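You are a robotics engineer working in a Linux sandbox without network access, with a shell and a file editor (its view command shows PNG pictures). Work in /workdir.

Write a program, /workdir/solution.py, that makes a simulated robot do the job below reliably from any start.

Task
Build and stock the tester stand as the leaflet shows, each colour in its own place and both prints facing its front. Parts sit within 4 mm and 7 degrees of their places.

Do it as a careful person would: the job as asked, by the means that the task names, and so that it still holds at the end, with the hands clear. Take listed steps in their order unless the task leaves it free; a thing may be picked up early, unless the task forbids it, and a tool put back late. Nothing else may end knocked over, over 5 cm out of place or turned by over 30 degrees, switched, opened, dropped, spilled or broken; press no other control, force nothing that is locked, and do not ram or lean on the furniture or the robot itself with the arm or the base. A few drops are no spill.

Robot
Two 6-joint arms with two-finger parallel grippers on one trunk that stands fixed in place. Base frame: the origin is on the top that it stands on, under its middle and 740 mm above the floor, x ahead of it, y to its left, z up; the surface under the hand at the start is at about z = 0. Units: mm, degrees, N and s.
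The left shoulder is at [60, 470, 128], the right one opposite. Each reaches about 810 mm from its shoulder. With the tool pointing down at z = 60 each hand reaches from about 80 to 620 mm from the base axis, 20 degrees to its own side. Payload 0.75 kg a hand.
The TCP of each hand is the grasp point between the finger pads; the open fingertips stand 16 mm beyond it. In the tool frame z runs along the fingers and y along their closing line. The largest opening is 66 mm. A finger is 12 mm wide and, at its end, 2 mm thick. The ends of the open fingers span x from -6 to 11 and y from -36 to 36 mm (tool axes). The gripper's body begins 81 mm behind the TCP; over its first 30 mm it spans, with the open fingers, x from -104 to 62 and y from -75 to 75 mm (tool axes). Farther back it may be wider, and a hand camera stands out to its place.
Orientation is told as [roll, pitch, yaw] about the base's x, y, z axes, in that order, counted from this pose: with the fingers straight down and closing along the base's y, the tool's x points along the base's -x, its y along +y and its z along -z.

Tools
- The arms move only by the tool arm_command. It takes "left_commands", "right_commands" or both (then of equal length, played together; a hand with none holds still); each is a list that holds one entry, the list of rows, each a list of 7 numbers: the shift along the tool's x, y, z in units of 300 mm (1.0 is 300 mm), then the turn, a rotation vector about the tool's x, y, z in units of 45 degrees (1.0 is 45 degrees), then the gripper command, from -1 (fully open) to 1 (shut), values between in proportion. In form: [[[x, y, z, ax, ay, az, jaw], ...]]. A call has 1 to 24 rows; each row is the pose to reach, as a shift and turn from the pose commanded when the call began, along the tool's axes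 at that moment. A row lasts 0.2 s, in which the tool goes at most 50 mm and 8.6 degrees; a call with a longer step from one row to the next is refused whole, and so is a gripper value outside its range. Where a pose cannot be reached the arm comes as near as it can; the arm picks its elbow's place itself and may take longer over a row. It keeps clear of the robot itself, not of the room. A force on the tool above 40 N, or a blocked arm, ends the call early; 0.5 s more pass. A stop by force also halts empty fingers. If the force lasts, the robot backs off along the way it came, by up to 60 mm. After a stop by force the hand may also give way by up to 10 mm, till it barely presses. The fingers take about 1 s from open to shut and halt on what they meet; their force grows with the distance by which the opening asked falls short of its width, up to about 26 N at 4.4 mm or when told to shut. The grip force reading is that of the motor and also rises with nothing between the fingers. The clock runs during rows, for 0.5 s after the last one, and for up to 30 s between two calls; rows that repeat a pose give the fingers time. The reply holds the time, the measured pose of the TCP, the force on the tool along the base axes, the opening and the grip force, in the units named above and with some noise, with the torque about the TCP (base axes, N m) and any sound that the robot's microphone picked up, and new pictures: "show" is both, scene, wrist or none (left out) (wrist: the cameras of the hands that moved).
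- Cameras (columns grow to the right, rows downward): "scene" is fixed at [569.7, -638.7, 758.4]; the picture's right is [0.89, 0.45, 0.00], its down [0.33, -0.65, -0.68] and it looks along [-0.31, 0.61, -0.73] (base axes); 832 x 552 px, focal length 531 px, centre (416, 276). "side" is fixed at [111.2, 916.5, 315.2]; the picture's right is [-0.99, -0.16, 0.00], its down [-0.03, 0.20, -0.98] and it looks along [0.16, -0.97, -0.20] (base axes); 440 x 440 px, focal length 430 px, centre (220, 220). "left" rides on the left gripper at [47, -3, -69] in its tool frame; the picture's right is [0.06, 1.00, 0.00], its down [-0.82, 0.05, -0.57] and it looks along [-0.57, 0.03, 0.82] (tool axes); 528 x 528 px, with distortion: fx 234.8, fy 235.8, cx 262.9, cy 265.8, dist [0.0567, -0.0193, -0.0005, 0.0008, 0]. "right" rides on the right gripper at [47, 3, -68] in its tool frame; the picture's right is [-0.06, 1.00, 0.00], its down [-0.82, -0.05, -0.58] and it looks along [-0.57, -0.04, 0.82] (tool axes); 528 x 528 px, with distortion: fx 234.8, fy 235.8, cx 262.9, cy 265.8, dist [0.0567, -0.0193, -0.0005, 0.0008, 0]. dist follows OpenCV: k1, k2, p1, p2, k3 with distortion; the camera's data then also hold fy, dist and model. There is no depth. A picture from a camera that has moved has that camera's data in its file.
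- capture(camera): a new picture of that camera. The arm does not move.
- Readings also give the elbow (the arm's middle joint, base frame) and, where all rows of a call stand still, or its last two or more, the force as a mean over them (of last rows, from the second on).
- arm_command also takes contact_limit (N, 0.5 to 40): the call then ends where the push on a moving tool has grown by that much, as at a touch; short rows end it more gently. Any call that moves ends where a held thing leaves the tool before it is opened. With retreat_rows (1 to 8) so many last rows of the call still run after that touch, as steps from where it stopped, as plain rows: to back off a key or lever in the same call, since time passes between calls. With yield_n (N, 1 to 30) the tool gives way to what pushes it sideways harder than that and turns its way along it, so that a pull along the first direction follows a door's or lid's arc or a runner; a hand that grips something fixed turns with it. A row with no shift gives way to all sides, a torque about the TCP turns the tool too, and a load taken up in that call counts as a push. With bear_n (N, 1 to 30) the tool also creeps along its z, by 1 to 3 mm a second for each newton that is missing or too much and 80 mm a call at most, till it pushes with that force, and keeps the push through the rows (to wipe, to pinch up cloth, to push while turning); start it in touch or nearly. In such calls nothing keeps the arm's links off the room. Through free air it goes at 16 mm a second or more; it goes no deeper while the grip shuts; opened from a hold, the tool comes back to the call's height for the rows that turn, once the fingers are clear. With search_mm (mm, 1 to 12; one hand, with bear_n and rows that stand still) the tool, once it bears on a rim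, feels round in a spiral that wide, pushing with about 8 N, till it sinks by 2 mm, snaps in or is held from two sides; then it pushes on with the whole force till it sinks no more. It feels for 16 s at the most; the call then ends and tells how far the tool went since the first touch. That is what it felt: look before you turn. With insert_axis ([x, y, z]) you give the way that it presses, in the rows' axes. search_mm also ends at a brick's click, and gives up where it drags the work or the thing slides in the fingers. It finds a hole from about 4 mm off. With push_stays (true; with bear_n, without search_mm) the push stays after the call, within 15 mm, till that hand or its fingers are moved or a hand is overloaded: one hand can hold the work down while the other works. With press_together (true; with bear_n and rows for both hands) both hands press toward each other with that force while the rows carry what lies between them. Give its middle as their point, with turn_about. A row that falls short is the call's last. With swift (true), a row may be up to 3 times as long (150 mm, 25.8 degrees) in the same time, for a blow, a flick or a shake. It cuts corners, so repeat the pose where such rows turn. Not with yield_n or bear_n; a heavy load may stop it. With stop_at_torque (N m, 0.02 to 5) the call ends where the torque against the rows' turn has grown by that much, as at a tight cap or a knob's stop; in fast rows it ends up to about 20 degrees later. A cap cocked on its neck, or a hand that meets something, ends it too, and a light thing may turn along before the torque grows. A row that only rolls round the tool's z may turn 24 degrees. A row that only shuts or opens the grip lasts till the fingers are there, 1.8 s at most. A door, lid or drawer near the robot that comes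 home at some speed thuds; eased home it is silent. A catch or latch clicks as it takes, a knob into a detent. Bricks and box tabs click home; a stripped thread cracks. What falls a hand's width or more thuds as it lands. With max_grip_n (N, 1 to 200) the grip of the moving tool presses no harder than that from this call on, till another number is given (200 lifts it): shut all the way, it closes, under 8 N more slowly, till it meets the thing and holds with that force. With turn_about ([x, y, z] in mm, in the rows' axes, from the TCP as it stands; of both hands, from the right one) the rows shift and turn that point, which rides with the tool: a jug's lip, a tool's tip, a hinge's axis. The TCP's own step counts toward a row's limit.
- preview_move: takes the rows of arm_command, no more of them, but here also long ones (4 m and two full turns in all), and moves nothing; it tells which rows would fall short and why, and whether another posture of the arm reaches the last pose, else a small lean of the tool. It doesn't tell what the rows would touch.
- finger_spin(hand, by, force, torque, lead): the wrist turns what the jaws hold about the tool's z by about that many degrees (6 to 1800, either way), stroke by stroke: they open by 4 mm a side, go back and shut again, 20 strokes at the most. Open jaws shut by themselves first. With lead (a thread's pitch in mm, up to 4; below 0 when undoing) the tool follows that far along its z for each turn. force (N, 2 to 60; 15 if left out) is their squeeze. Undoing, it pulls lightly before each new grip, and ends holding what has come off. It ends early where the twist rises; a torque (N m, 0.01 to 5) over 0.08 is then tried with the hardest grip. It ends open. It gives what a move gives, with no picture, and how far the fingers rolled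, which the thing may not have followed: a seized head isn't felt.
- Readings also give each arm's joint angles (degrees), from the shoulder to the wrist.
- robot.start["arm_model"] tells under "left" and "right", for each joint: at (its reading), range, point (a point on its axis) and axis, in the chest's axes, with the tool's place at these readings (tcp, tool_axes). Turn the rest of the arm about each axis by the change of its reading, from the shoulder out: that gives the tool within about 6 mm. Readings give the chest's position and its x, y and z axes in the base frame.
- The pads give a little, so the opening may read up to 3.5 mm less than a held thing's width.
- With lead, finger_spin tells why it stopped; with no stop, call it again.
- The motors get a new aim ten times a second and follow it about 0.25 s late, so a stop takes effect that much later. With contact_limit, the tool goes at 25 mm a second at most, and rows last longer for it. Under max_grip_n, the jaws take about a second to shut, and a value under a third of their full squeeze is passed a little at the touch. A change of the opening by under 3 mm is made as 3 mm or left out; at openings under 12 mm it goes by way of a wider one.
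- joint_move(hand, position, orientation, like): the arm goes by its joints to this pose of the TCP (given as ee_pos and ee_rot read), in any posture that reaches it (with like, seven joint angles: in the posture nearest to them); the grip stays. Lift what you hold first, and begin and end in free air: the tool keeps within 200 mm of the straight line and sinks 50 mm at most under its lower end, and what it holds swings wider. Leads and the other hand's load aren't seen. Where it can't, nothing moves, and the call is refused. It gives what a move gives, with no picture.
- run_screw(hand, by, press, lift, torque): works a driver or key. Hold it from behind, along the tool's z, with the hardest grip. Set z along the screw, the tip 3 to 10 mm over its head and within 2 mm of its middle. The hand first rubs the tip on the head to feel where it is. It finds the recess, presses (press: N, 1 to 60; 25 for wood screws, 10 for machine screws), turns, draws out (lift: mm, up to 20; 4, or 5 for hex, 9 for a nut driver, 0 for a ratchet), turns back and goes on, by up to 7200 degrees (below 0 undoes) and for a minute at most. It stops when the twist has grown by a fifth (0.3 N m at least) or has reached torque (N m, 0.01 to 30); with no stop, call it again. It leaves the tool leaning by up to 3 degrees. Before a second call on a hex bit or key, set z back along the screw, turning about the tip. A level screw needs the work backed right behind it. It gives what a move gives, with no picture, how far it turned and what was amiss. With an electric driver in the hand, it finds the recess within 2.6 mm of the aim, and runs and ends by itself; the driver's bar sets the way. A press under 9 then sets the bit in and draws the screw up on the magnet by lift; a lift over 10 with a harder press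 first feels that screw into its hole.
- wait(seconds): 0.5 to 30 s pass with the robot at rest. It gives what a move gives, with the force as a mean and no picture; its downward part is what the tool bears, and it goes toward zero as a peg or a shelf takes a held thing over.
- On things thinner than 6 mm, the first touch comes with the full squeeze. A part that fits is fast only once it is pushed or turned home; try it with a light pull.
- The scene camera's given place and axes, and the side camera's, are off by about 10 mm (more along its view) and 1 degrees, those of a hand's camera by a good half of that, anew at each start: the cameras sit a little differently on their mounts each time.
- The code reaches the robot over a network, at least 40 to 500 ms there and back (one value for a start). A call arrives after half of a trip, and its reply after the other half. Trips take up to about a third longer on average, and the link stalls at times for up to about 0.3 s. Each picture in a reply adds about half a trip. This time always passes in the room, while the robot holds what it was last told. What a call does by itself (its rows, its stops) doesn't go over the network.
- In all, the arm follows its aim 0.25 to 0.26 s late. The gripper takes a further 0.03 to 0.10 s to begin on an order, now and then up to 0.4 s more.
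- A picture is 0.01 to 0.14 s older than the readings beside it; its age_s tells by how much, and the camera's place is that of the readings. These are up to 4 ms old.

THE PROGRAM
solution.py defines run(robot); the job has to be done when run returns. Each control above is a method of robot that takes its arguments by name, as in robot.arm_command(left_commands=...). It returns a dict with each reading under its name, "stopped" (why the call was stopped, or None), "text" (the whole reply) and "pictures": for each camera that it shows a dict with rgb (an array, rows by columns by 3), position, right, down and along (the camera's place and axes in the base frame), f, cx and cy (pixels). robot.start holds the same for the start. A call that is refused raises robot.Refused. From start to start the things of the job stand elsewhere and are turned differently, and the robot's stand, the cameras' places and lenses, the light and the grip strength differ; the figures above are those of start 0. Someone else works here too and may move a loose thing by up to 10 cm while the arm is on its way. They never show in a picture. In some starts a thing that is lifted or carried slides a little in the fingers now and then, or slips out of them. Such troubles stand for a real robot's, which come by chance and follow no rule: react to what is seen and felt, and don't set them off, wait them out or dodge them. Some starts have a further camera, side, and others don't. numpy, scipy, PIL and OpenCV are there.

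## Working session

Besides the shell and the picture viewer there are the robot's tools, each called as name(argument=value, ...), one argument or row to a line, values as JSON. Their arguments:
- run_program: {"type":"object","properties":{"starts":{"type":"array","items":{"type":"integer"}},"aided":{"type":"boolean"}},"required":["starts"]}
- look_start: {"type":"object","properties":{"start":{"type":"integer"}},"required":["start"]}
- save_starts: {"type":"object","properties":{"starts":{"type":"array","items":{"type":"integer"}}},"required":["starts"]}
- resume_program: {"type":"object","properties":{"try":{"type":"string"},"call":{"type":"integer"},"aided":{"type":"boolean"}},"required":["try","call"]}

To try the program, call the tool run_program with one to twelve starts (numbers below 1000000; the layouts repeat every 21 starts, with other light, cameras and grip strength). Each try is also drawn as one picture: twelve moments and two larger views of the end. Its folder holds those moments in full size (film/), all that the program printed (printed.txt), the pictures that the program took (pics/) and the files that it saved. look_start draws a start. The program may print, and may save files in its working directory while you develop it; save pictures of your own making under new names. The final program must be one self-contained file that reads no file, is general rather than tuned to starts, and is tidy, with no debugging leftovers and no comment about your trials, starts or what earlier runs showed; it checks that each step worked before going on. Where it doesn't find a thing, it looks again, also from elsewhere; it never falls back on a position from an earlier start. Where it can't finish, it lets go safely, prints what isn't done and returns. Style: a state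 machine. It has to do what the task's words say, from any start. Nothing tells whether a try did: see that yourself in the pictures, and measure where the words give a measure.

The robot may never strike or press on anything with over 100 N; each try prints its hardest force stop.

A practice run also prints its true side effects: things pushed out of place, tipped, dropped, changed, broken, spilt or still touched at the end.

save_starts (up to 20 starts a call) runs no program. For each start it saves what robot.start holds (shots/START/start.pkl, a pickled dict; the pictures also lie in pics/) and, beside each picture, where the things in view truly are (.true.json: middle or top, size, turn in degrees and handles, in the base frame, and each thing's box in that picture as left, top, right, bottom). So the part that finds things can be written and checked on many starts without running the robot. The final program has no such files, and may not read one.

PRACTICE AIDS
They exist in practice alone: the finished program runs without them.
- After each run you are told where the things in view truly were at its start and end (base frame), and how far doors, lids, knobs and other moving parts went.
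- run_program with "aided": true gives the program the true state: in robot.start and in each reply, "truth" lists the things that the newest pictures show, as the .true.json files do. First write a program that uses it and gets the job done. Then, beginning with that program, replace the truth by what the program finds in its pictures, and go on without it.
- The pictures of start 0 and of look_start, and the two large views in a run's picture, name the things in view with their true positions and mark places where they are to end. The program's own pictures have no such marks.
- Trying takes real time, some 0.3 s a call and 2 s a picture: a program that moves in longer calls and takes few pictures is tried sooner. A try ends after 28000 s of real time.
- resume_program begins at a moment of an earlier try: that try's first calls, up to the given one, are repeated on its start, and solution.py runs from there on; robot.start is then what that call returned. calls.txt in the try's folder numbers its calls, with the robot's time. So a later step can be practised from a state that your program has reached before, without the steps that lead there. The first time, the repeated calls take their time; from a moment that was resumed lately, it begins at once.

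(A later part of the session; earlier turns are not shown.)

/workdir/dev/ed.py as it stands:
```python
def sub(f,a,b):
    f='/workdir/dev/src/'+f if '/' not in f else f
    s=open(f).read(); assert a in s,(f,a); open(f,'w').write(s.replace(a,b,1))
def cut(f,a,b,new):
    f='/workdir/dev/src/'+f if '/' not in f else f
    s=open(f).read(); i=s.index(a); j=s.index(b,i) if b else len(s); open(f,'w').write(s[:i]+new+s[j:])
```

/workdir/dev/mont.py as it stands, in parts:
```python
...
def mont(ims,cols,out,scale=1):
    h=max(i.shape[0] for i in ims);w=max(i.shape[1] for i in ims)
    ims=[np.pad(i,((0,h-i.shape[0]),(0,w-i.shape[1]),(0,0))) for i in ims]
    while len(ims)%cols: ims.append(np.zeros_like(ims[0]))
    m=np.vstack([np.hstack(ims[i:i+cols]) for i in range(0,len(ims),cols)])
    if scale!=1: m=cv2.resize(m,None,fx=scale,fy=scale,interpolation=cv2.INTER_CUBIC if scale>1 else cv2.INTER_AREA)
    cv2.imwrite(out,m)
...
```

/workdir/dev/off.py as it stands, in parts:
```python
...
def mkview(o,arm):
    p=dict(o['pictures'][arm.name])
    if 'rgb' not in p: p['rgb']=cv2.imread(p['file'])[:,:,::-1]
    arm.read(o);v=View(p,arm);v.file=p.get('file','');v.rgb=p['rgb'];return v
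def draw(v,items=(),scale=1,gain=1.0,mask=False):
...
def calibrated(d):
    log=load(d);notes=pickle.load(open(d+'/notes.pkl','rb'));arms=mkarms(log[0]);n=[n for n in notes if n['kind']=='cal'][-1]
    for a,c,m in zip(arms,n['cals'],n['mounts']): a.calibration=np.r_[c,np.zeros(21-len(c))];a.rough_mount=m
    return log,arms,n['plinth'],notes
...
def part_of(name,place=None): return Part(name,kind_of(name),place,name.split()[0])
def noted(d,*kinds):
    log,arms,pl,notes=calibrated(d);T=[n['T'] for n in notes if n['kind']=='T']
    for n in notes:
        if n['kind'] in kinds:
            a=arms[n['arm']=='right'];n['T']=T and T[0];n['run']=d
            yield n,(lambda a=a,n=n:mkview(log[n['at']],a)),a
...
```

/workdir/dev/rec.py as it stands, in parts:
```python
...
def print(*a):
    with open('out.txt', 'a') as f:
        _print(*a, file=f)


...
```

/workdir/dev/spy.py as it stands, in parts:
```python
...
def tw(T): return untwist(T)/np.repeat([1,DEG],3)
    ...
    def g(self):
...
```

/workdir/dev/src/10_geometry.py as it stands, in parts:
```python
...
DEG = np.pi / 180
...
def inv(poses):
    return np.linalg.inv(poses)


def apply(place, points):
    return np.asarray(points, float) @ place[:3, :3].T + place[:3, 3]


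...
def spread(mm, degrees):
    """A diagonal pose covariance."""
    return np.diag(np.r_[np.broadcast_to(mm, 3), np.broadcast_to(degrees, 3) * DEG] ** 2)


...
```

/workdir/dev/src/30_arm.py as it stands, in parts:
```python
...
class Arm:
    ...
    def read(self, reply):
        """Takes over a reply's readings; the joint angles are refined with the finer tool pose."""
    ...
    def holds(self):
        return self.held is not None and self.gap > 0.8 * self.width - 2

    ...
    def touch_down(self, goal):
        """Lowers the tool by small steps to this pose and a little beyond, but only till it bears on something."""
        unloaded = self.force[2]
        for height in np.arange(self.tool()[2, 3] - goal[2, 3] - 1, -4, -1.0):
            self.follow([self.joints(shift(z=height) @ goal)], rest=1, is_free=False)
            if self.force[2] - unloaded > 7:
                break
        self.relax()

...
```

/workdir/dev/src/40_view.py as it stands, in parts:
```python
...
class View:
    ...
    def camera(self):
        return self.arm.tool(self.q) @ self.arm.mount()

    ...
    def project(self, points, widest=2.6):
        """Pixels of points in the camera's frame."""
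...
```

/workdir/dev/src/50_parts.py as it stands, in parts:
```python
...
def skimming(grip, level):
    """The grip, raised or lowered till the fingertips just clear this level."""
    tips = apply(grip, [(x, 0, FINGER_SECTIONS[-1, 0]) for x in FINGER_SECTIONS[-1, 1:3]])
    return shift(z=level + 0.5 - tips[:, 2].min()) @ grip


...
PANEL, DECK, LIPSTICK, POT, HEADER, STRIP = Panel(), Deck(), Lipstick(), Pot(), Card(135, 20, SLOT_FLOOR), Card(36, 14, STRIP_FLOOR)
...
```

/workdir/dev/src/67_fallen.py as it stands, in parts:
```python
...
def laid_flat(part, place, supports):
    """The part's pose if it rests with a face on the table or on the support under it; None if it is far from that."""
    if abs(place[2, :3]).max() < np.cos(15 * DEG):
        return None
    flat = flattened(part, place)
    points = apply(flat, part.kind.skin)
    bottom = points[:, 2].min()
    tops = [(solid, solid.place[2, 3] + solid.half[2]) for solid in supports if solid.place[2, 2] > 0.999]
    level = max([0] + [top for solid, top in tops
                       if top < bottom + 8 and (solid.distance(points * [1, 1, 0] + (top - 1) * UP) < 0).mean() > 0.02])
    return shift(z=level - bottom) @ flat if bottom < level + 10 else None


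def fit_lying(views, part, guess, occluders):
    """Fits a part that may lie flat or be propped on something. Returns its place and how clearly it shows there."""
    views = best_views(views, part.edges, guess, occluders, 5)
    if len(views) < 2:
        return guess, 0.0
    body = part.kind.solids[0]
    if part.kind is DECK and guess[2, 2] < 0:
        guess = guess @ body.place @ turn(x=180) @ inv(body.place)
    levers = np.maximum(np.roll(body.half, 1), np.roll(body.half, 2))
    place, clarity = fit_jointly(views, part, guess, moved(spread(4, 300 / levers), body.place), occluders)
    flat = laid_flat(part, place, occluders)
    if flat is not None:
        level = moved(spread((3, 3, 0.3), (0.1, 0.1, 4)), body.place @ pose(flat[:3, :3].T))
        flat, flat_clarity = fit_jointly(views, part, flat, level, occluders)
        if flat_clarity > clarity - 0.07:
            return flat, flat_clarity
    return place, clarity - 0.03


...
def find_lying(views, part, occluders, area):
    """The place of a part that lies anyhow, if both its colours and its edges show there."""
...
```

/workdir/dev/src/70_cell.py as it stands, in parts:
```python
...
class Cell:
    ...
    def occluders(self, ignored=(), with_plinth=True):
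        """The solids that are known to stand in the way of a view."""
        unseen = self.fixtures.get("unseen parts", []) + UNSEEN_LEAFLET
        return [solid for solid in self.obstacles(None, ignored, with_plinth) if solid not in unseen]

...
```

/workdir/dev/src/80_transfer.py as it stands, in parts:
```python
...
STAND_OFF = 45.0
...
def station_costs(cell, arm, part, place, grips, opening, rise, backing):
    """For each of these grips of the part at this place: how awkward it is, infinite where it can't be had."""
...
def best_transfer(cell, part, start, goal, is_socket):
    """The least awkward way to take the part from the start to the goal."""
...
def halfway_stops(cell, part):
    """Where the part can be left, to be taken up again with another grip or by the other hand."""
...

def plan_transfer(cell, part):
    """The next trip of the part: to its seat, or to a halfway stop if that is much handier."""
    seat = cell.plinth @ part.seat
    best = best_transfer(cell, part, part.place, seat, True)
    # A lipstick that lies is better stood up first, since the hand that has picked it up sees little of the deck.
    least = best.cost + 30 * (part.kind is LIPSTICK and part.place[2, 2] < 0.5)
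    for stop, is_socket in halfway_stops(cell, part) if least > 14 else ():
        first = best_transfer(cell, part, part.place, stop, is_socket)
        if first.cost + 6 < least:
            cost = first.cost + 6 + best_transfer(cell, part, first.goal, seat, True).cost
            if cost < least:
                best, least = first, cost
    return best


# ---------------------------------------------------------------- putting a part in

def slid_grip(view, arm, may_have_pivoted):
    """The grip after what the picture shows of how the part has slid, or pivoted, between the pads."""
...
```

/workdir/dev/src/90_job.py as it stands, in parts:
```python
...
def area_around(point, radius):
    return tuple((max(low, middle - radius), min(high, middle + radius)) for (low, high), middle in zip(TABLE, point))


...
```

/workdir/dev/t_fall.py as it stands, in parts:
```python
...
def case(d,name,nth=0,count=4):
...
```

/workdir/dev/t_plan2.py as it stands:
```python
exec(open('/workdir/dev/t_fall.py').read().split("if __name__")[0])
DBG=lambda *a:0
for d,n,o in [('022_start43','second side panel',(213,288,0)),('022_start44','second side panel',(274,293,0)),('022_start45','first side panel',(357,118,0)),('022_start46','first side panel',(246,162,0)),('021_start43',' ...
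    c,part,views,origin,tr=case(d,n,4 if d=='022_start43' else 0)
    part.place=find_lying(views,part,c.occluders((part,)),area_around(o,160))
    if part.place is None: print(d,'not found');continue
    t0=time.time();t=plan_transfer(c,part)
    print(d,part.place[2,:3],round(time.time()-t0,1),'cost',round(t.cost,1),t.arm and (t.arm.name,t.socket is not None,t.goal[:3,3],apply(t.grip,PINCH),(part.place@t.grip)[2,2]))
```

```bash
cd /workdir && python3 - <<'E'
exec(open('/workdir/dev/ed.py').read())
sub('30_arm.py','- 1, -4, -1.0)','- 1, -6, -1.0)')
f='67_fallen.py'
sub(f,'if bottom < level + 10 else','if bottom < level + 6 else')
f='80_transfer.py'
cut(f,'def plan_transfer','''

# ---------------------------------------------------------------- putting''','''def plan_transfer(cell, part):
    """The next trip of the part: to its seat, or to a halfway stop if that is much handier."""
    seat, stops = cell.plinth @ part.seat, halfway_stops(cell, part)
    best = best_transfer(cell, part, part.place, seat, True)
    # A lipstick that lies is better stood up first, since the hand that has picked it up sees little of the deck.
    least = best.cost + 30 * (part.kind is LIPSTICK and part.place[2, 2] < 0.5)
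    for stop, is_socket in stops if least > 14 else ():
        first = best_transfer(cell, part, part.place, stop, is_socket)
        onward = [(seat, 6)] + [(later, 20) for later, is_slot in stops if is_slot and not is_socket]
        for goal, penalty in onward:
            if first.cost + penalty < least:
                cost = first.cost + penalty + best_transfer(cell, part, first.goal, goal, True).cost
                if cost < least:
                    best, least = first, cost
    return best
''')
E
python3 dev/t_plan2.py | cut -c1-120; dev/build.sh dev/spy.py dev/drop.py
```

```text
022_start43 [-1. -0. -0.] 1.1 cost 43.9 ('left', True, array([381.33,  34.73,   6.  ]), array([-3.14,  0.  , 28.  ]), np
022_start44 [1. 0. 0.] 7.5 cost 44.1 ('left', False, array([148.  , 260.23,   3.  ]), array([ 1.37,  0.  , 28.  ]), np.f
022_start45 [ 0.98 -0.17 -0.11] 7.1 cost 46.5 ('left', False, array([ 54.54, 151.64,   3.  ]), array([  2.13, -19.  ,  2
022_start46 [ 0.99 -0.09 -0.13] 3.8 cost 39.7 ('left', False, array([103.68, 234.94,   3.  ]), array([ 2.46, -0.  , 28. 
021_start43 [-1. -0. -0.] 2.2 cost 43.6 ('left', False, array([420.43, 239.98,   3.  ]), array([-1.37,  0.  , 28.  ]), n
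021_start44 [-1. -0.  0.] 7.6 cost 44.7 ('left', False, array([142.09, 277.21,   3.  ]), array([-1.37,  0.  , 28.  ]), n
021_start45 [ 1. -0. -0.] 1.6 cost inf None
021_start46 [ 0.98 -0.08 -0.17] 4.2 cost 38.8 ('left', False, array([105.18, 232.25,   3.  ]), array([ 1.37,  0.  , 28. 
020_start22 [-0.98  0.13 -0.13] 2.2 cost 37.6 ('left', False, array([421.49, 238.99,   3.  ]), array([-1.37,  0.  , 28. 
2481 solution.py
```

```bash
cd /workdir && python3 - <<'E'
exec(open('/workdir/dev/ed.py').read())
sub('50_parts.py','level + 0.5 -','level + 1 -')
sub('67_fallen.py','spread((3, 3, 0.3), (0.1, 0.1, 4))','spread((3, 3, 0.02), (0.01, 0.01, 4))')
E
python3 dev/t_plan2.py | cut -c1-100; dev/build.sh dev/spy.py dev/drop.py
```

```text
022_start43 [-1. -0. -0.] 1.0 cost 42.7 ('left', True, array([381.33,  34.73,   6.  ]), array([-3.64
022_start44 [1. 0. 0.] 6.4 cost 41.7 ('left', False, array([148.  , 260.23,   3.  ]), array([ 1.87, 
022_start45 [ 0.98 -0.17 -0.11] 6.6 cost 44.4 ('left', False, array([ 54.54, 151.64,   3.  ]), array
022_start46 [ 0.99 -0.09 -0.13] 3.3 cost 37.9 ('left', False, array([103.68, 234.94,   3.  ]), array
021_start43 [-1. -0. -0.] 2.1 cost 41.6 ('left', False, array([420.41, 240.  ,   3.  ]), array([-1.8
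021_start44 [-1. -0.  0.] 7.0 cost 41.7 ('left', False, array([142.08, 277.22,   3.  ]), array([-1.8
021_start45 [1. 0. 0.] 2.7 cost 40.7 ('left', True, array([464.68, -19.17,   6.  ]), array([ 3.64,  
021_start46 [ 0.98 -0.08 -0.17] 4.6 cost 37.0 ('left', False, array([105.18, 232.25,   3.  ]), array
020_start22 [-0.98  0.13 -0.13] 1.7 cost 36.1 ('left', False, array([421.49, 238.99,   3.  ]), array
2481 solution.py
```

run_program(
  starts=[43,44,45,46],
  aided=true,
)

```text
start 43: the program ran to its end; ended at 707 s after 241 calls; force stops 0; side effects: none; picture: runs/023_start43/film.png
truly, at the start (base frame, mm): tester plinth middle [275.0, 40.0, 11.0], turned -13.0 degrees; side panel middle [166.0, 340.0, 38.0], turned -90.0 degrees; side panel middle [166.0, 260.0, 38.0], turned -90.0 degrees; header card middle [331.0, 300.0, 72.0], turned -90.0 degrees; front strip middle [256.0, 300.0, 22.0], turned -90.0 degrees; lipstick deck middle [361.0, -197.0, 17.0], turned -89.0 degrees; beige lipstick middle [188.0, -279.0, 37.0], turned 98.0 degrees; pink lipstick middle [278.0, -224.0, 37.0], turned -51.0 degrees; orange lipstick middle [227.0, -307.0, 37.0], turned 58.0 degrees; red lipstick middle [103.0, 58.0, 37.0], turned 70.0 degrees; purple lipstick middle [71.0, -131.0, 37.0], turned -102.0 degrees; brown lipstick middle [162.0, -88.0, 37.0], turned 88.0 degrees; green balm pot middle [454.0, -348.0, 14.0], turned 123.0 degrees; yellow balm pot middle [141.0, -186.0, 14.0], turned -1.0 degrees; blue balm pot middle [309.0, -386.0, 14.0], turned -37.0 degrees; leaflet middle [538.0, -24.0, 133.0], turned -89.0 degrees
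truly, at the end (base frame, mm): tester plinth middle [274.0, 41.0, 11.0], turned -13.0 degrees; side panel middle [254.0, 174.0, 12.0], turned 90.0 degrees; side panel middle [177.0, 81.0, 40.0], turned 167.0 degrees; header card middle [331.0, 300.0, 72.0], turned -90.0 degrees; front strip middle [256.0, 301.0, 22.0], turned -90.0 degrees; lipstick deck middle [361.0, -197.0, 17.0], turned -89.0 degrees; beige lipstick middle [188.0, -279.0, 37.0], turned 98.0 degrees; pink lipstick middle [278.0, -224.0, 37.0], turned -51.0 degrees; orange lipstick middle [227.0, -307.0, 37.0], turned 58.0 degrees; red lipstick middle [103.0, 58.0, 37.0], turned 70.0 degrees; purple lipstick middle [71.0, -131.0, 37.0], turned -102.0 degrees; brown lipstick middle [162.0, -88.0, 37.0], turned 88.0 degrees; green balm pot middle [454.0, -348.0, 14.0], turned 123.0 degrees; yellow balm pot middle [141.0, -186.0, 14.0], turned -1.0 degrees; blue balm pot middle [309.0, -386.0, 14.0], turned -37.0 degrees; round overcap middle [268.0, 582.0, 15.0], turned -90.0 degrees
calls 242 pictures 84 cpu 137 t 706.8

start 44: the program ran to its end; ended at 1209 s after 490 calls; force stops 0; side effects: none; picture: runs/023_start44/film.png
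truly, at the start (base frame, mm): tester plinth middle [329.0, 58.0, 11.0], turned -94.0 degrees; side panel middle [266.0, 340.0, 38.0], turned -90.0 degrees; side panel middle [266.0, 260.0, 38.0], turned -90.0 degrees; header card middle [431.0, 300.0, 72.0], turned -90.0 degrees; front strip middle [356.0, 300.0, 22.0], turned -90.0 degrees; lipstick deck middle [438.0, -210.0, 17.0], turned -91.0 degrees; beige lipstick middle [442.0, 26.0, 37.0], turned -160.0 degrees; pink lipstick middle [143.0, 142.0, 37.0], turned 25.0 degrees; orange lipstick middle [215.0, 165.0, 37.0], turned 22.0 degrees; red lipstick middle [477.0, 148.0, 37.0], turned 103.0 degrees; purple lipstick middle [286.0, -135.0, 37.0], turned 88.0 degrees; brown lipstick middle [159.0, 40.0, 37.0], turned -118.0 degrees; green balm pot middle [304.0, -327.0, 14.0], turned -167.0 degrees; yellow balm pot middle [515.0, -366.0, 14.0], turned 15.0 degrees; blue balm pot middle [292.0, -396.0, 14.0], turned -65.0 degrees; wooden rest middle [438.0, -210.0, 7.0], turned -91.0 degrees
truly, at the end (base frame, mm): tester plinth middle [329.0, 57.0, 11.0], turned -94.0 degrees; side panel middle [355.0, 159.0, 40.0], turned 86.0 degrees; side panel middle [340.0, -48.0, 40.0], turned 86.0 degrees; header card middle [431.0, 300.0, 72.0], turned -90.0 degrees; front strip middle [356.0, 300.0, 22.0], turned -90.0 degrees; lipstick deck middle [348.0, 56.0, 65.0], turned -94.0 degrees; beige lipstick middle [353.0, 133.0, 54.0], turned 86.0 degrees; pink lipstick middle [351.0, 102.0, 54.0], turned 86.0 degrees; orange lipstick middle [349.0, 70.0, 54.0], turned 86.0 degrees; red lipstick middle [347.0, 39.0, 54.0], turned 86.0 degrees; purple lipstick middle [266.0, -105.0, 10.0], turned -14.0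 degrees; brown lipstick middle [159.0, 40.0, 37.0], turned -118.0 degrees; green balm pot middle [304.0, -327.0, 14.0], turned -167.0 degrees; yellow balm pot middle [515.0, -366.0, 14.0], turned 15.0 degrees; blue balm pot middle [292.0, -396.0, 14.0], turned -65.0 degrees; round overcap middle [256.0, 577.0, 15.0], turned -90.0 degrees
calls 491 pictures 141 cpu 172 t 1209.1

start 45: the program ran to its end; ended at 1640 s after 485 calls; force stops 0; side effects: none; picture: runs/023_start45/film.png
truly, at the start (base frame, mm): tester plinth middle [360.0, -1.0, 11.0], turned -19.0 degrees; side panel middle [266.0, 290.0, 38.0], turned -90.0 degrees; side panel middle [266.0, 210.0, 38.0], turned -90.0 degrees; header card middle [431.0, 250.0, 72.0], turned -90.0 degrees; front strip middle [356.0, 250.0, 22.0], turned -90.0 degrees; lipstick deck middle [454.0, -267.0, 17.0], turned -85.0 degrees; beige lipstick middle [345.0, -189.0, 37.0], turned -158.0 degrees; pink lipstick middle [298.0, -274.0, 37.0], turned -11.0 degrees; orange lipstick middle [238.0, -468.0, 37.0], turned -129.0 degrees; red lipstick middle [174.0, 37.0, 37.0], turned -169.0 degrees; purple lipstick middle [294.0, -156.0, 37.0], turned 98.0 degrees; brown lipstick middle [119.0, -155.0, 37.0], turned -173.0 degrees; green balm pot middle [550.0, -425.0, 14.0], turned -110.0 degrees; yellow balm pot middle [288.0, -220.0, 14.0], turned 116.0 degrees; blue balm pot middle [241.0, -317.0, 14.0], turned -65.0 degrees; wooden rest middle [454.0, -267.0, 7.0], turned -85.0 degrees
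truly, at the end (base frame, mm): tester plinth middle [360.0, -1.0, 11.0], turned -19.0 degrees; side panel middle [266.0, 290.0, 38.0], turned -90.0 degrees; side panel middle [364.0, 116.0, 33.0], turned 160.0 degrees; header card middle [431.0, 250.0, 72.0], turned -90.0 degrees; front strip middle [356.0, 250.0, 22.0], turned -90.0 degrees; lipstick deck middle [454.0, -267.0, 17.0], turned -85.0 degrees; beige lipstick middle [345.0, -189.0, 37.0], turned -158.0 degrees; pink lipstick middle [298.0, -274.0, 37.0], turned -11.0 degrees; orange lipstick middle [238.0, -468.0, 37.0], turned -129.0 degrees; red lipstick middle [174.0, 37.0, 37.0], turned -169.0 degrees; purple lipstick middle [294.0, -156.0, 37.0], turned 98.0 degrees; brown lipstick middle [119.0, -155.0, 37.0], turned -173.0 degrees; green balm pot middle [550.0, -425.0, 14.0], turned -110.0 degrees; yellow balm pot middle [288.0, -220.0, 14.0], turned 116.0 degrees; blue balm pot middle [241.0, -317.0, 14.0], turned -65.0 degrees; round overcap middle [312.0, 531.0, 15.0], turned -90.0 degrees
calls 486 pictures 189 cpu 249 t 1640.2

start 46: the program ran to its end; ended at 418 s after 160 calls; force stops 8, the hardest at 49 N; side effects: tester cheek is still touched; picture: runs/023_start46/film.png
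truly, at the start (base frame, mm): tester plinth middle [161.0, 20.0, 11.0], turned 82.0 degrees; side panel middle [216.0, 340.0, 38.0], turned -90.0 degrees; side panel middle [216.0, 260.0, 38.0], turned -90.0 degrees; header card middle [381.0, 300.0, 72.0], turned -90.0 degrees; front strip middle [306.0, 300.0, 22.0], turned -90.0 degrees; lipstick deck middle [375.0, -210.0, 17.0], turned -88.0 degrees; beige lipstick middle [488.0, -399.0, 37.0], turned 58.0 degrees; pink lipstick middle [160.0, -195.0, 37.0], turned -90.0 degrees; orange lipstick middle [299.0, 32.0, 37.0], turned 29.0 degrees; red lipstick middle [178.0, -241.0, 37.0], turned -101.0 degrees; purple lipstick middle [159.0, -337.0, 37.0], turned 145.0 degrees; brown lipstick middle [300.0, -149.0, 37.0], turned 28.0 degrees; green balm pot middle [58.0, -190.0, 14.0], turned 25.0 degrees; yellow balm pot middle [317.0, -405.0, 14.0], turned -136.0 degrees; blue balm pot middle [280.0, -258.0, 14.0], turned 106.0 degrees; leaflet middle [574.0, 24.0, 133.0], turned -87.0 degrees
truly, at the end (base frame, mm): tester plinth middle [161.0, 20.0, 11.0], turned 82.0 degrees; side panel middle [216.0, 340.0, 38.0], turned -90.0 degrees; side panel middle [277.0, 436.0, 218.0], turned -7.0 degrees; header card middle [381.0, 300.0, 72.0], turned -90.0 degrees; front strip middle [306.0, 300.0, 22.0], turned -90.0 degrees; lipstick deck middle [375.0, -210.0, 17.0], turned -88.0 degrees; beige lipstick middle [488.0, -399.0, 37.0], turned 58.0 degrees; pink lipstick middle [160.0, -195.0, 37.0], turned -90.0 degrees; orange lipstick middle [299.0, 32.0, 37.0], turned 29.0 degrees; red lipstick middle [178.0, -241.0, 37.0], turned -101.0 degrees; purple lipstick middle [159.0, -337.0, 37.0], turned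 145.0 degrees; brown lipstick middle [300.0, -149.0, 37.0], turned 28.0 degrees; green balm pot middle [58.0, -190.0, 14.0], turned 25.0 degrees; yellow balm pot middle [317.0, -405.0, 14.0], turned -136.0 degrees; blue balm pot middle [280.0, -258.0, 14.0], turned 106.0 degrees; round overcap middle [262.0, 581.0, 15.0], turned -90.0 degrees
calls 161 pictures 53 cpu 102 t 417.9
```

```bash
cd /workdir && for s in 43 44 45 46; do echo "--- $s"; grep -v "^    ?\|^ pre\|^  cpu\|^search call\|^ plinth" runs/023_start$s/out.txt | sed -n '/staged/,$p' | sed 's/array//g; s/  */ /g' | cut -c1-170 | awk '!(/^ (hand|hover|sink|seated|grasp)/ && f==1){print} /^== (bei|pin|ora|red)/{f=0}' | head -$([ $s = 44 ] && echo 75 || echo 22); done
```

```text
--- 43
carry: staged drop of the second side panel
 lost 4 (([254.4, 180.4, 11.1]), ([ 0.98, -0. , -0.19])) [([254.0, 174.0, 12.0], 104), ([177.0, 81.0, 40.0], 0)]
== second side panel right cost 36.6 tilt -65 [ 3. 0. 28.] RELAY call 116
approach: the second side panel is not where it was
 lost 4 (([254.1, 181.3, 13.1]), ([-0.98, 0.06, -0.18])) [([254.0, 174.0, 12.0], 104), ([177.0, 81.0, 40.0], 0)]
== second side panel right cost 36.8 tilt -65 [-3. -0. 28.] RELAY call 133
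approach: the second side panel is not where it was
 lost 4 (([254.5, 180. , 12.8]), ([-0.97, 0.06, -0.24])) [([254.0, 174.0, 12.0], 104), ([177.0, 81.0, 40.0], 0)]
== second side panel right cost 36.7 tilt -65 [-3. -0. 28.] RELAY call 150
approach: the second side panel is not where it was
 lost 4 (([254.2, 181.2, 12.7]), ([-0.98, 0.06, -0.17])) [([254.0, 174.0, 12.0], 104), ([177.0, 81.0, 40.0], 0)]
== second side panel right cost 36.9 tilt -65 [-3. -0. 28.] RELAY call 167
approach: the second side panel is not where it was
 lost 4 (([254.2, 181.3, 13. ]), ([ 0.98, -0.05, -0.18])) [([254.0, 174.0, 12.0], 104), ([177.0, 81.0, 40.0], 0)]
== second side panel right cost 36.6 tilt -65 [ 3. 0. 28.] RELAY call 185
approach: the second side panel is not where it was
 lost 4 (([254.6, 180.7, 11.4]), ([-0.98, 0.06, -0.18])) [([254.0, 174.0, 12.0], 104), ([177.0, 81.0, 40.0], 0)]
== second side panel right cost 36.7 tilt -65 [-3. -0. 28.] RELAY call 201
approach: the second side panel is not where it was
 lost 4 (([254.3, 181.4, 13. ]), ([ 0.98, -0.05, -0.18])) [([254.0, 174.0, 12.0], 104), ([177.0, 81.0, 40.0], 0)]
== second side panel right cost 36.6 tilt -65 [ 3. 0. 28.] RELAY call 218
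approach: the second side panel is not where it was
--- 44
carry: staged drop of the second side panel
 lost 4 (([282.2, 292.2, 19. ]), ([-1., -0., -0.])) [([294.0, 285.0, 19.0], 90), ([340.0, -49.0, 40.0], 0)]
== second side panel left cost 41.7 tilt -80 [-2. 0. 28.] RELAY call 126
 grasp gap 54.7 [ 0.93 -0.27 0.07]
 measured [ 0.32 -0.42 0.36 -0.64 -0.06 -0.01] gap 54.7
== second side panel left cost 39.6 tilt 50 [-4. 0. 28.] seat call 157
 grasp gap 54.7 [ 0.39 -0.72 0.2 ]
 measured [ 0.29 -0.02 0.13 -0.26 0.08 0.07] gap 54.7
 hover 5 calls [-1.53 -0.52 22.25 -0.55 0.68 0.01] mouth [0. 0.]
 sink 10.9(0.4,0.8) 2.4(-0.1,0.1) 0.1(0.0,-0.0) -0.1(0.1,-0.1)
 seated [-1.06 -0.21 -1.64 0.51 2.59 -0.15] 0.52 152
== lipstick deck right cost 0.4 tilt 10 [ 0. 0. -5.] seat call 187
 grasp gap 55.1 [ 0.29 0.09 -0.02]
carry: staged drop of the lipstick deck
 lost 4 (([ 433. , -139.2, 17.3]), ([ 0.12, -0. , 0.99])) [([444.0, -140.0, 17.0], 7)]
== lipstick deck right cost 4.6 tilt 10 [36. 0. -5.] seat call 209
 grasp gap 55.1 [1.33 0.78 0.33]
 measured [ 0.31 0.29 -0.35 0.5 0.08 -0.64] gap 55.1
 hover 11 calls [-0.47 0.15 18.16 0.47 0.77 0.03] mouth [-0. 0.]
 sink 5.0(1.3,-0.3) 0.3(-2.2,-0.1) 0.5(-2.3,-0.1)
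 seated [-0.33 -0.46 -0.04 0.5 0.15 0.26] 0.77 260
== beige lipstick left cost 0.8 tilt 10 [ 0. 0. 59.] seat call 239
 grasp gap 18.0 [0.81 2.25 0.58]
carry: staged drop of the beige lipstick
 lost 4 (([420.1, 34.3, 21.4]), ([-0.15, -0.94, 0.3 ])) [([431.0, 34.0, 22.0], 71)]
== beige lipstick left cost 14.2 tilt 70 [ 0. 0. 59.] RELAY call 265
 grasp gap 18.0 [ 0.48 -0.17 0.05]
 measured [-0.53 1. 0.46 3.3 0.41 1.45] gap 18.0
== beige lipstick left cost 0.2 tilt 0 [ 0. 0. 59.] seat call 289
 grasp gap 18.0 [-0.42 0.25 0.25]
 hand [ 0.01 -0.21 -0.53 0.52 -0.05 0.06] 0.69 87 gap 18.0
 hover 4 calls [ 0.78 -0.85 58.1 -0.68 -0.81 -0.05] mouth [-0.83 0.28]
 sink 45.2(-0.7,1.4) 35.9(-0.3,0.8) 27.0(-0.4,0.5) 17.5(-0.3,0.2) 8.4(-0.6,0.1) -0.2(0.2,0.1) -0.5(0.7,-0.7)
 seated [-0.28 -1.05 0.74 -0.36 -0.95 0.67] 0.74 95
== pink lipstick left cost 0.2 tilt 0 [ 0. 0. 59.] seat call 315
 grasp gap 18.0 [0.37 0.5 0.13]
 hand [-0.64 -0.03 -0.77 -0.08 -0.34 0.12] 0.68 84 gap 18.0
 hover 5 calls [-1.07 -0.7 56.95 -0.7 0.93 0.01] mouth [0.46 0.65]
 sink 44.9(0.6,1.3) 37.4(0.5,0.1) 29.7(-0.2,0.7) 20.9(0.1,0.7) 12.3(0.3,0.3) 3.0(0.9,0.5) -0.4(-0.2,-0.6) -0.4(-0.8,-1.3)
 seated [ 0.54 -1.85 1.69 -0.22 -0.21 0.16] 0.67 93
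== orange lipstick left cost 0.2 tilt 0 [ 0. 0. 59.] seat call 343
 grasp gap 18.0 [0.24 0.67 0.14]
 hand [-0.52 -0.4 -1.07 -0.09 -0.42 0.16] 0.70 85 gap 18.0
 hover 4 calls [-1.02 0.65 56.88 -0.53 0.7 0.06] mouth [1.17 0.56]
 sink 43.6(1.1,2.7) 32.6(1.0,2.2) 23.7(0.7,0.5) 15.2(-0.2,1.0) 5.0(0.6,0.7) 0.3(-0.9,-1.0) 0.4(-1.3,-1.2)
 seated [-0.12 -2.38 2.35 -1.24 -0.55 -0.26] 0.68 100
== red lipstick left cost 0.2 tilt 0 [ 0. 0. 59.] seat call 368
 grasp gap 18.0 [0.47 1.2 0.28]
 hand [ 0.91 0.74 -3.38 0.92 -0.47 -0.08] 0.78 88 gap 17.6
 hover 5 calls [-0.98 -0.87 58.28 -0.62 -0.41 0.01] mouth [-0.29 0.46]
 sink 46.6(-1.7,0.2) 36.7(-1.3,0.3) 27.9(-1.3,0.4) 18.9(-0.9,-0.2) 11.2(-0.5,-0.4) 3.3(-0.0,-0.6) -0.6(0.5,-1.2) -0.5(0.9,-1.5)
 seated [ 1.55 1.19 1.48 -0.22 -1.26 0.14] 0.65 91
== purple lipstick right cost 0.6 tilt 0 [ 0. 0. 59.] seat call 395
 grasp gap 17.6 [0.22 0.41 0.3 ]
carry: staged drop of the purple lipstick
 lost 4 (([ 255.5, -105.6, 9.5]), ([-1., 0., 0.])) [([266.0, -105.0, 10.0], 90)]
choose: no grip takes the purple lipstick to its seat
 lost 4 (([ 255. , -105.7, 9.5]), ([-1., -0., 0.])) [([266.0, -105.0, 10.0], 90)]
choose: no grip takes the purple lipstick to its seat
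 lost 4 (([ 255.2, -105.7, 9.5]), ([-0., -1., 0.])) [([266.0, -105.0, 10.0], 90)]
choose: no grip takes the purple lipstick to its seat
 lost 4 (([ 255.3, -105.6, 9.5]), ([-0., -1., 0.])) [([266.0, -105.0, 10.0], 90)]
choose: no grip takes the purple lipstick to its seat
 lost 4 (([ 255.2, -105.7, 9.5]), ([ 1., -0., 0.])) [([266.0, -105.0, 10.0], 90)]
choose: no grip takes the purple lipstick to its seat
 lost 4 (([ 255.2, -105.5, 9.5]), ([ 0., -1., 0.])) [([266.0, -105.0, 10.0], 90)]
choose: no grip takes the purple lipstick to its seat
 lost 4 (([ 255.1, -105.5, 9.5]), ([ 0., -1., 0.])) [([266.0, -105.0, 10.0], 90)]
choose: no grip takes the purple lipstick to its seat
 lost 4 (([ 255.4, -105.7, 9.5]), ([1., 0., 0.])) [([266.0, -105.0, 10.0], 90)]
choose: no grip takes the purple lipstick to its seat
Not done: purple lipstick, brown lipstick, green balm pot, yellow balm pot, blue balm pot, header card, front strip.
--- 45
carry: staged drop of the first side panel
 lost 4 (([359.6, 103.5, 13.2]), ([ 0.94, 0.35, -0.01])) [([266.0, 290.0, 38.0], 0), ([365.0, 103.0, 15.0], 90)]
== first side panel left cost 42.7 tilt -65 [ 3. -19. 28.] RELAY call 94
grasp: the fingers have not closed on the first side panel
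 lost 4 None [([266.0, 290.0, 38.0], 0), ([364.0, 116.0, 33.0], 149)]
 lost 4 None [([266.0, 290.0, 38.0], 0), ([364.0, 116.0, 33.0], 149)]
 lost 4 (([ 430. , -178.8, 47.1]), ([ 0.6 , 0.25, -0.76])) [([266.0, 290.0, 38.0], 0), ([364.0, 116.0, 33.0], 149)]
 lost 4 (([ 437.3, -293.4, 61.8]), ([ 0.22, 0.21, -0.95])) [([266.0, 290.0, 38.0], 0), ([364.0, 116.0, 33.0], 149)]
choose: no grip takes the first side panel to its seat
 lost 4 None [([266.0, 290.0, 38.0], 0), ([364.0, 116.0, 33.0], 149)]
 lost 4 None [([266.0, 290.0, 38.0], 0), ([364.0, 116.0, 33.0], 149)]
 lost 4 None [([266.0, 290.0, 38.0], 0), ([364.0, 116.0, 33.0], 149)]
 lost 4 None [([266.0, 290.0, 38.0], 0), ([364.0, 116.0, 33.0], 149)]
 lost 4 None [([266.0, 290.0, 38.0], 0), ([364.0, 116.0, 33.0], 149)]
search: the first side panel is not to be found
 lost 4 None [([266.0, 290.0, 38.0], 0), ([364.0, 116.0, 33.0], 149)]
 lost 4 None [([266.0, 290.0, 38.0], 0), ([364.0, 116.0, 33.0], 149)]
 lost 4 None [([266.0, 290.0, 38.0], 0), ([364.0, 116.0, 33.0], 149)]
 lost 4 None [([266.0, 290.0, 38.0], 0), ([364.0, 116.0, 33.0], 149)]
 lost 4 None [([266.0, 290.0, 38.0], 0), ([364.0, 116.0, 33.0], 149)]
search: the first side panel is not to be found
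 lost 4 None [([266.0, 290.0, 38.0], 0), ([364.0, 116.0, 33.0], 149)]
--- 46
carry: staged drop of the first side panel
 lost 4 (([257.2, 186.5, 11.7]), ([-0.98, 0.02, -0.22])) [([216.0, 340.0, 38.0], 0), ([258.0, 185.0, 13.0], 108)]
== first side panel left cost 39.8 tilt 80 [-2. 0. 28.] RELAY call 93
 grasp gap 54.7 [-3.53 5.43 -0.39]
 measured [-5.8 -0.03 0.04 -0.13 5.08 0.39] gap 54.7
insert: the left arm was stopped: stopped in row 4 (left hand): the force on the tool passed its limit at 49 N (the readings are from after the stop); the commanded pose 
 measured [ 0. 0.01 -0. 0.03 -0.02 0.01] gap 54.7
insert: the left arm was stopped: stopped in row 6 (left hand): the force on the tool passed its limit at 41 N (the readings are from after the stop); the commanded pose 
 measured [-0.01 0. 0. 0. 0.04 -0. ] gap 54.7
insert: the left arm was stopped: stopped in row 5 (left hand): the force on the tool passed its limit at 42 N (the readings are from after the stop); the commanded pose 
 measured [ 0.02 -0. -0. -0.01 -0.03 0.04] gap 54.7
insert: the left arm was stopped: stopped in row 4 (left hand): the force on the tool passed its limit at 45 N (the readings are from after the stop); the commanded pose 
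 measured [-0.02 0.01 -0. 0.02 0.02 -0. ] gap 54.7
insert: the left arm was stopped: stopped in row 4 (left hand): the force on the tool passed its limit at 48 N (the readings are from after the stop); the commanded pose 
 measured [ 0. 0.01 0.01 -0.01 -0. -0.02] gap 54.7
insert: the left arm was stopped: stopped in row 3 (left hand): the force on the tool passed its limit at 49 N (the readings are from after the stop); the commanded pose 
 measured [ 0.03 0. -0. 0. -0.02 0.01] gap 54.7
insert: the left arm was stopped: stopped in row 3 (left hand): the force on the tool passed its limit at 49 N (the readings are from after the stop); the commanded pose 
 measured [-0.01 0.01 0.01 0.01 0.01 -0.03] gap 54.7
insert: the left arm was stopped: stopped in row 3 (left hand): the force on the tool passed its limit at 45 N (the readings are from after the stop); the commanded pose 
Not done: first side panel, second side panel, lipstick deck, beige lipstick, pink lipstick, orange lipstick, red lipstick, purple lipstick, brown lipstick, green balm po
```

```bash
cd /workdir && cat > /tmp/a.py <<'E'
exec(open('/workdir/dev/t_fall.py').read().split("if __name__")[0])
DBG=lambda *a:0
ims=[]
for n,v,a in list(noted('runs/023_start43','pre'))[6:8]:
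    v=v();p=part_of(n['name']);print(tw(inv(n['guess'])@n['fit']),n['clarity'],v.camera[:3,3])
    u=v.project(apply(inv(v.camera)@n['fit'],[(0,0,30)]))[0]
    im=draw(v,[(p.edges,n['guess'])],2,1.5);x,y=(u*2).astype(int);ims.append(im[max(0,y-220):y+220,max(0,x-220):x+220])
log,arms,pl,notes=calibrated('runs/023_start45')
for i in [i for i,o in enumerate(log) if o['pictures'] and 94<i<120][2:4]:
    v=mkview(log[i],arms[0]);ims.append(cv2.resize(draw(v,[],1,1.5),(440,440)))
mont(ims,4,'/workdir/v/b.png',0.9)
c,part,views,origin,tr=case('023_start44','purple lipstick')
part.place=find_lying(views,part,c.occluders((part,)),area_around((255,-105,0),160));print(part.place)
h=LIPSTICK.holds[0]
for arm in c.arms:
    tk=station_costs(c,arm,part,part.place,h.grips,h.taking,28,STAND_OFF);print(arm.name,[(round(float(np.arctan2(np.hypot(*g[:2,2]),-g[2,2])/DEG)),round(float((part.place@g)[2,0]),2),round(float(t),1)) for g,t in zip(h.grips,tk) if t<np.inf])
print([round(best_transfer(c,part,part.place,s,False).cost,1) for s,_ in halfway_stops(c,part)])
E
python3 /tmp/a.py
```

```text
[ 0.49 -1.14  0.48 -0.42 -0.09  0.02] 0.28606872609520023 [276.23  68.79  99.45]
[ 1.79  0.19  0.83 -0.16 -0.23 -0.02] 0.3298896527127238 [266.46  67.37 100.02]
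[[  -0.     -0.97    0.23  246.98]
 [   0.      0.23    0.97 -141.58]
 [  -1.      0.      0.      9.5 ]
 [   0.      0.      0.      1.  ]]
left []
right []
[inf, inf, inf, inf, inf, inf, inf, inf, inf, inf, inf, inf]
```

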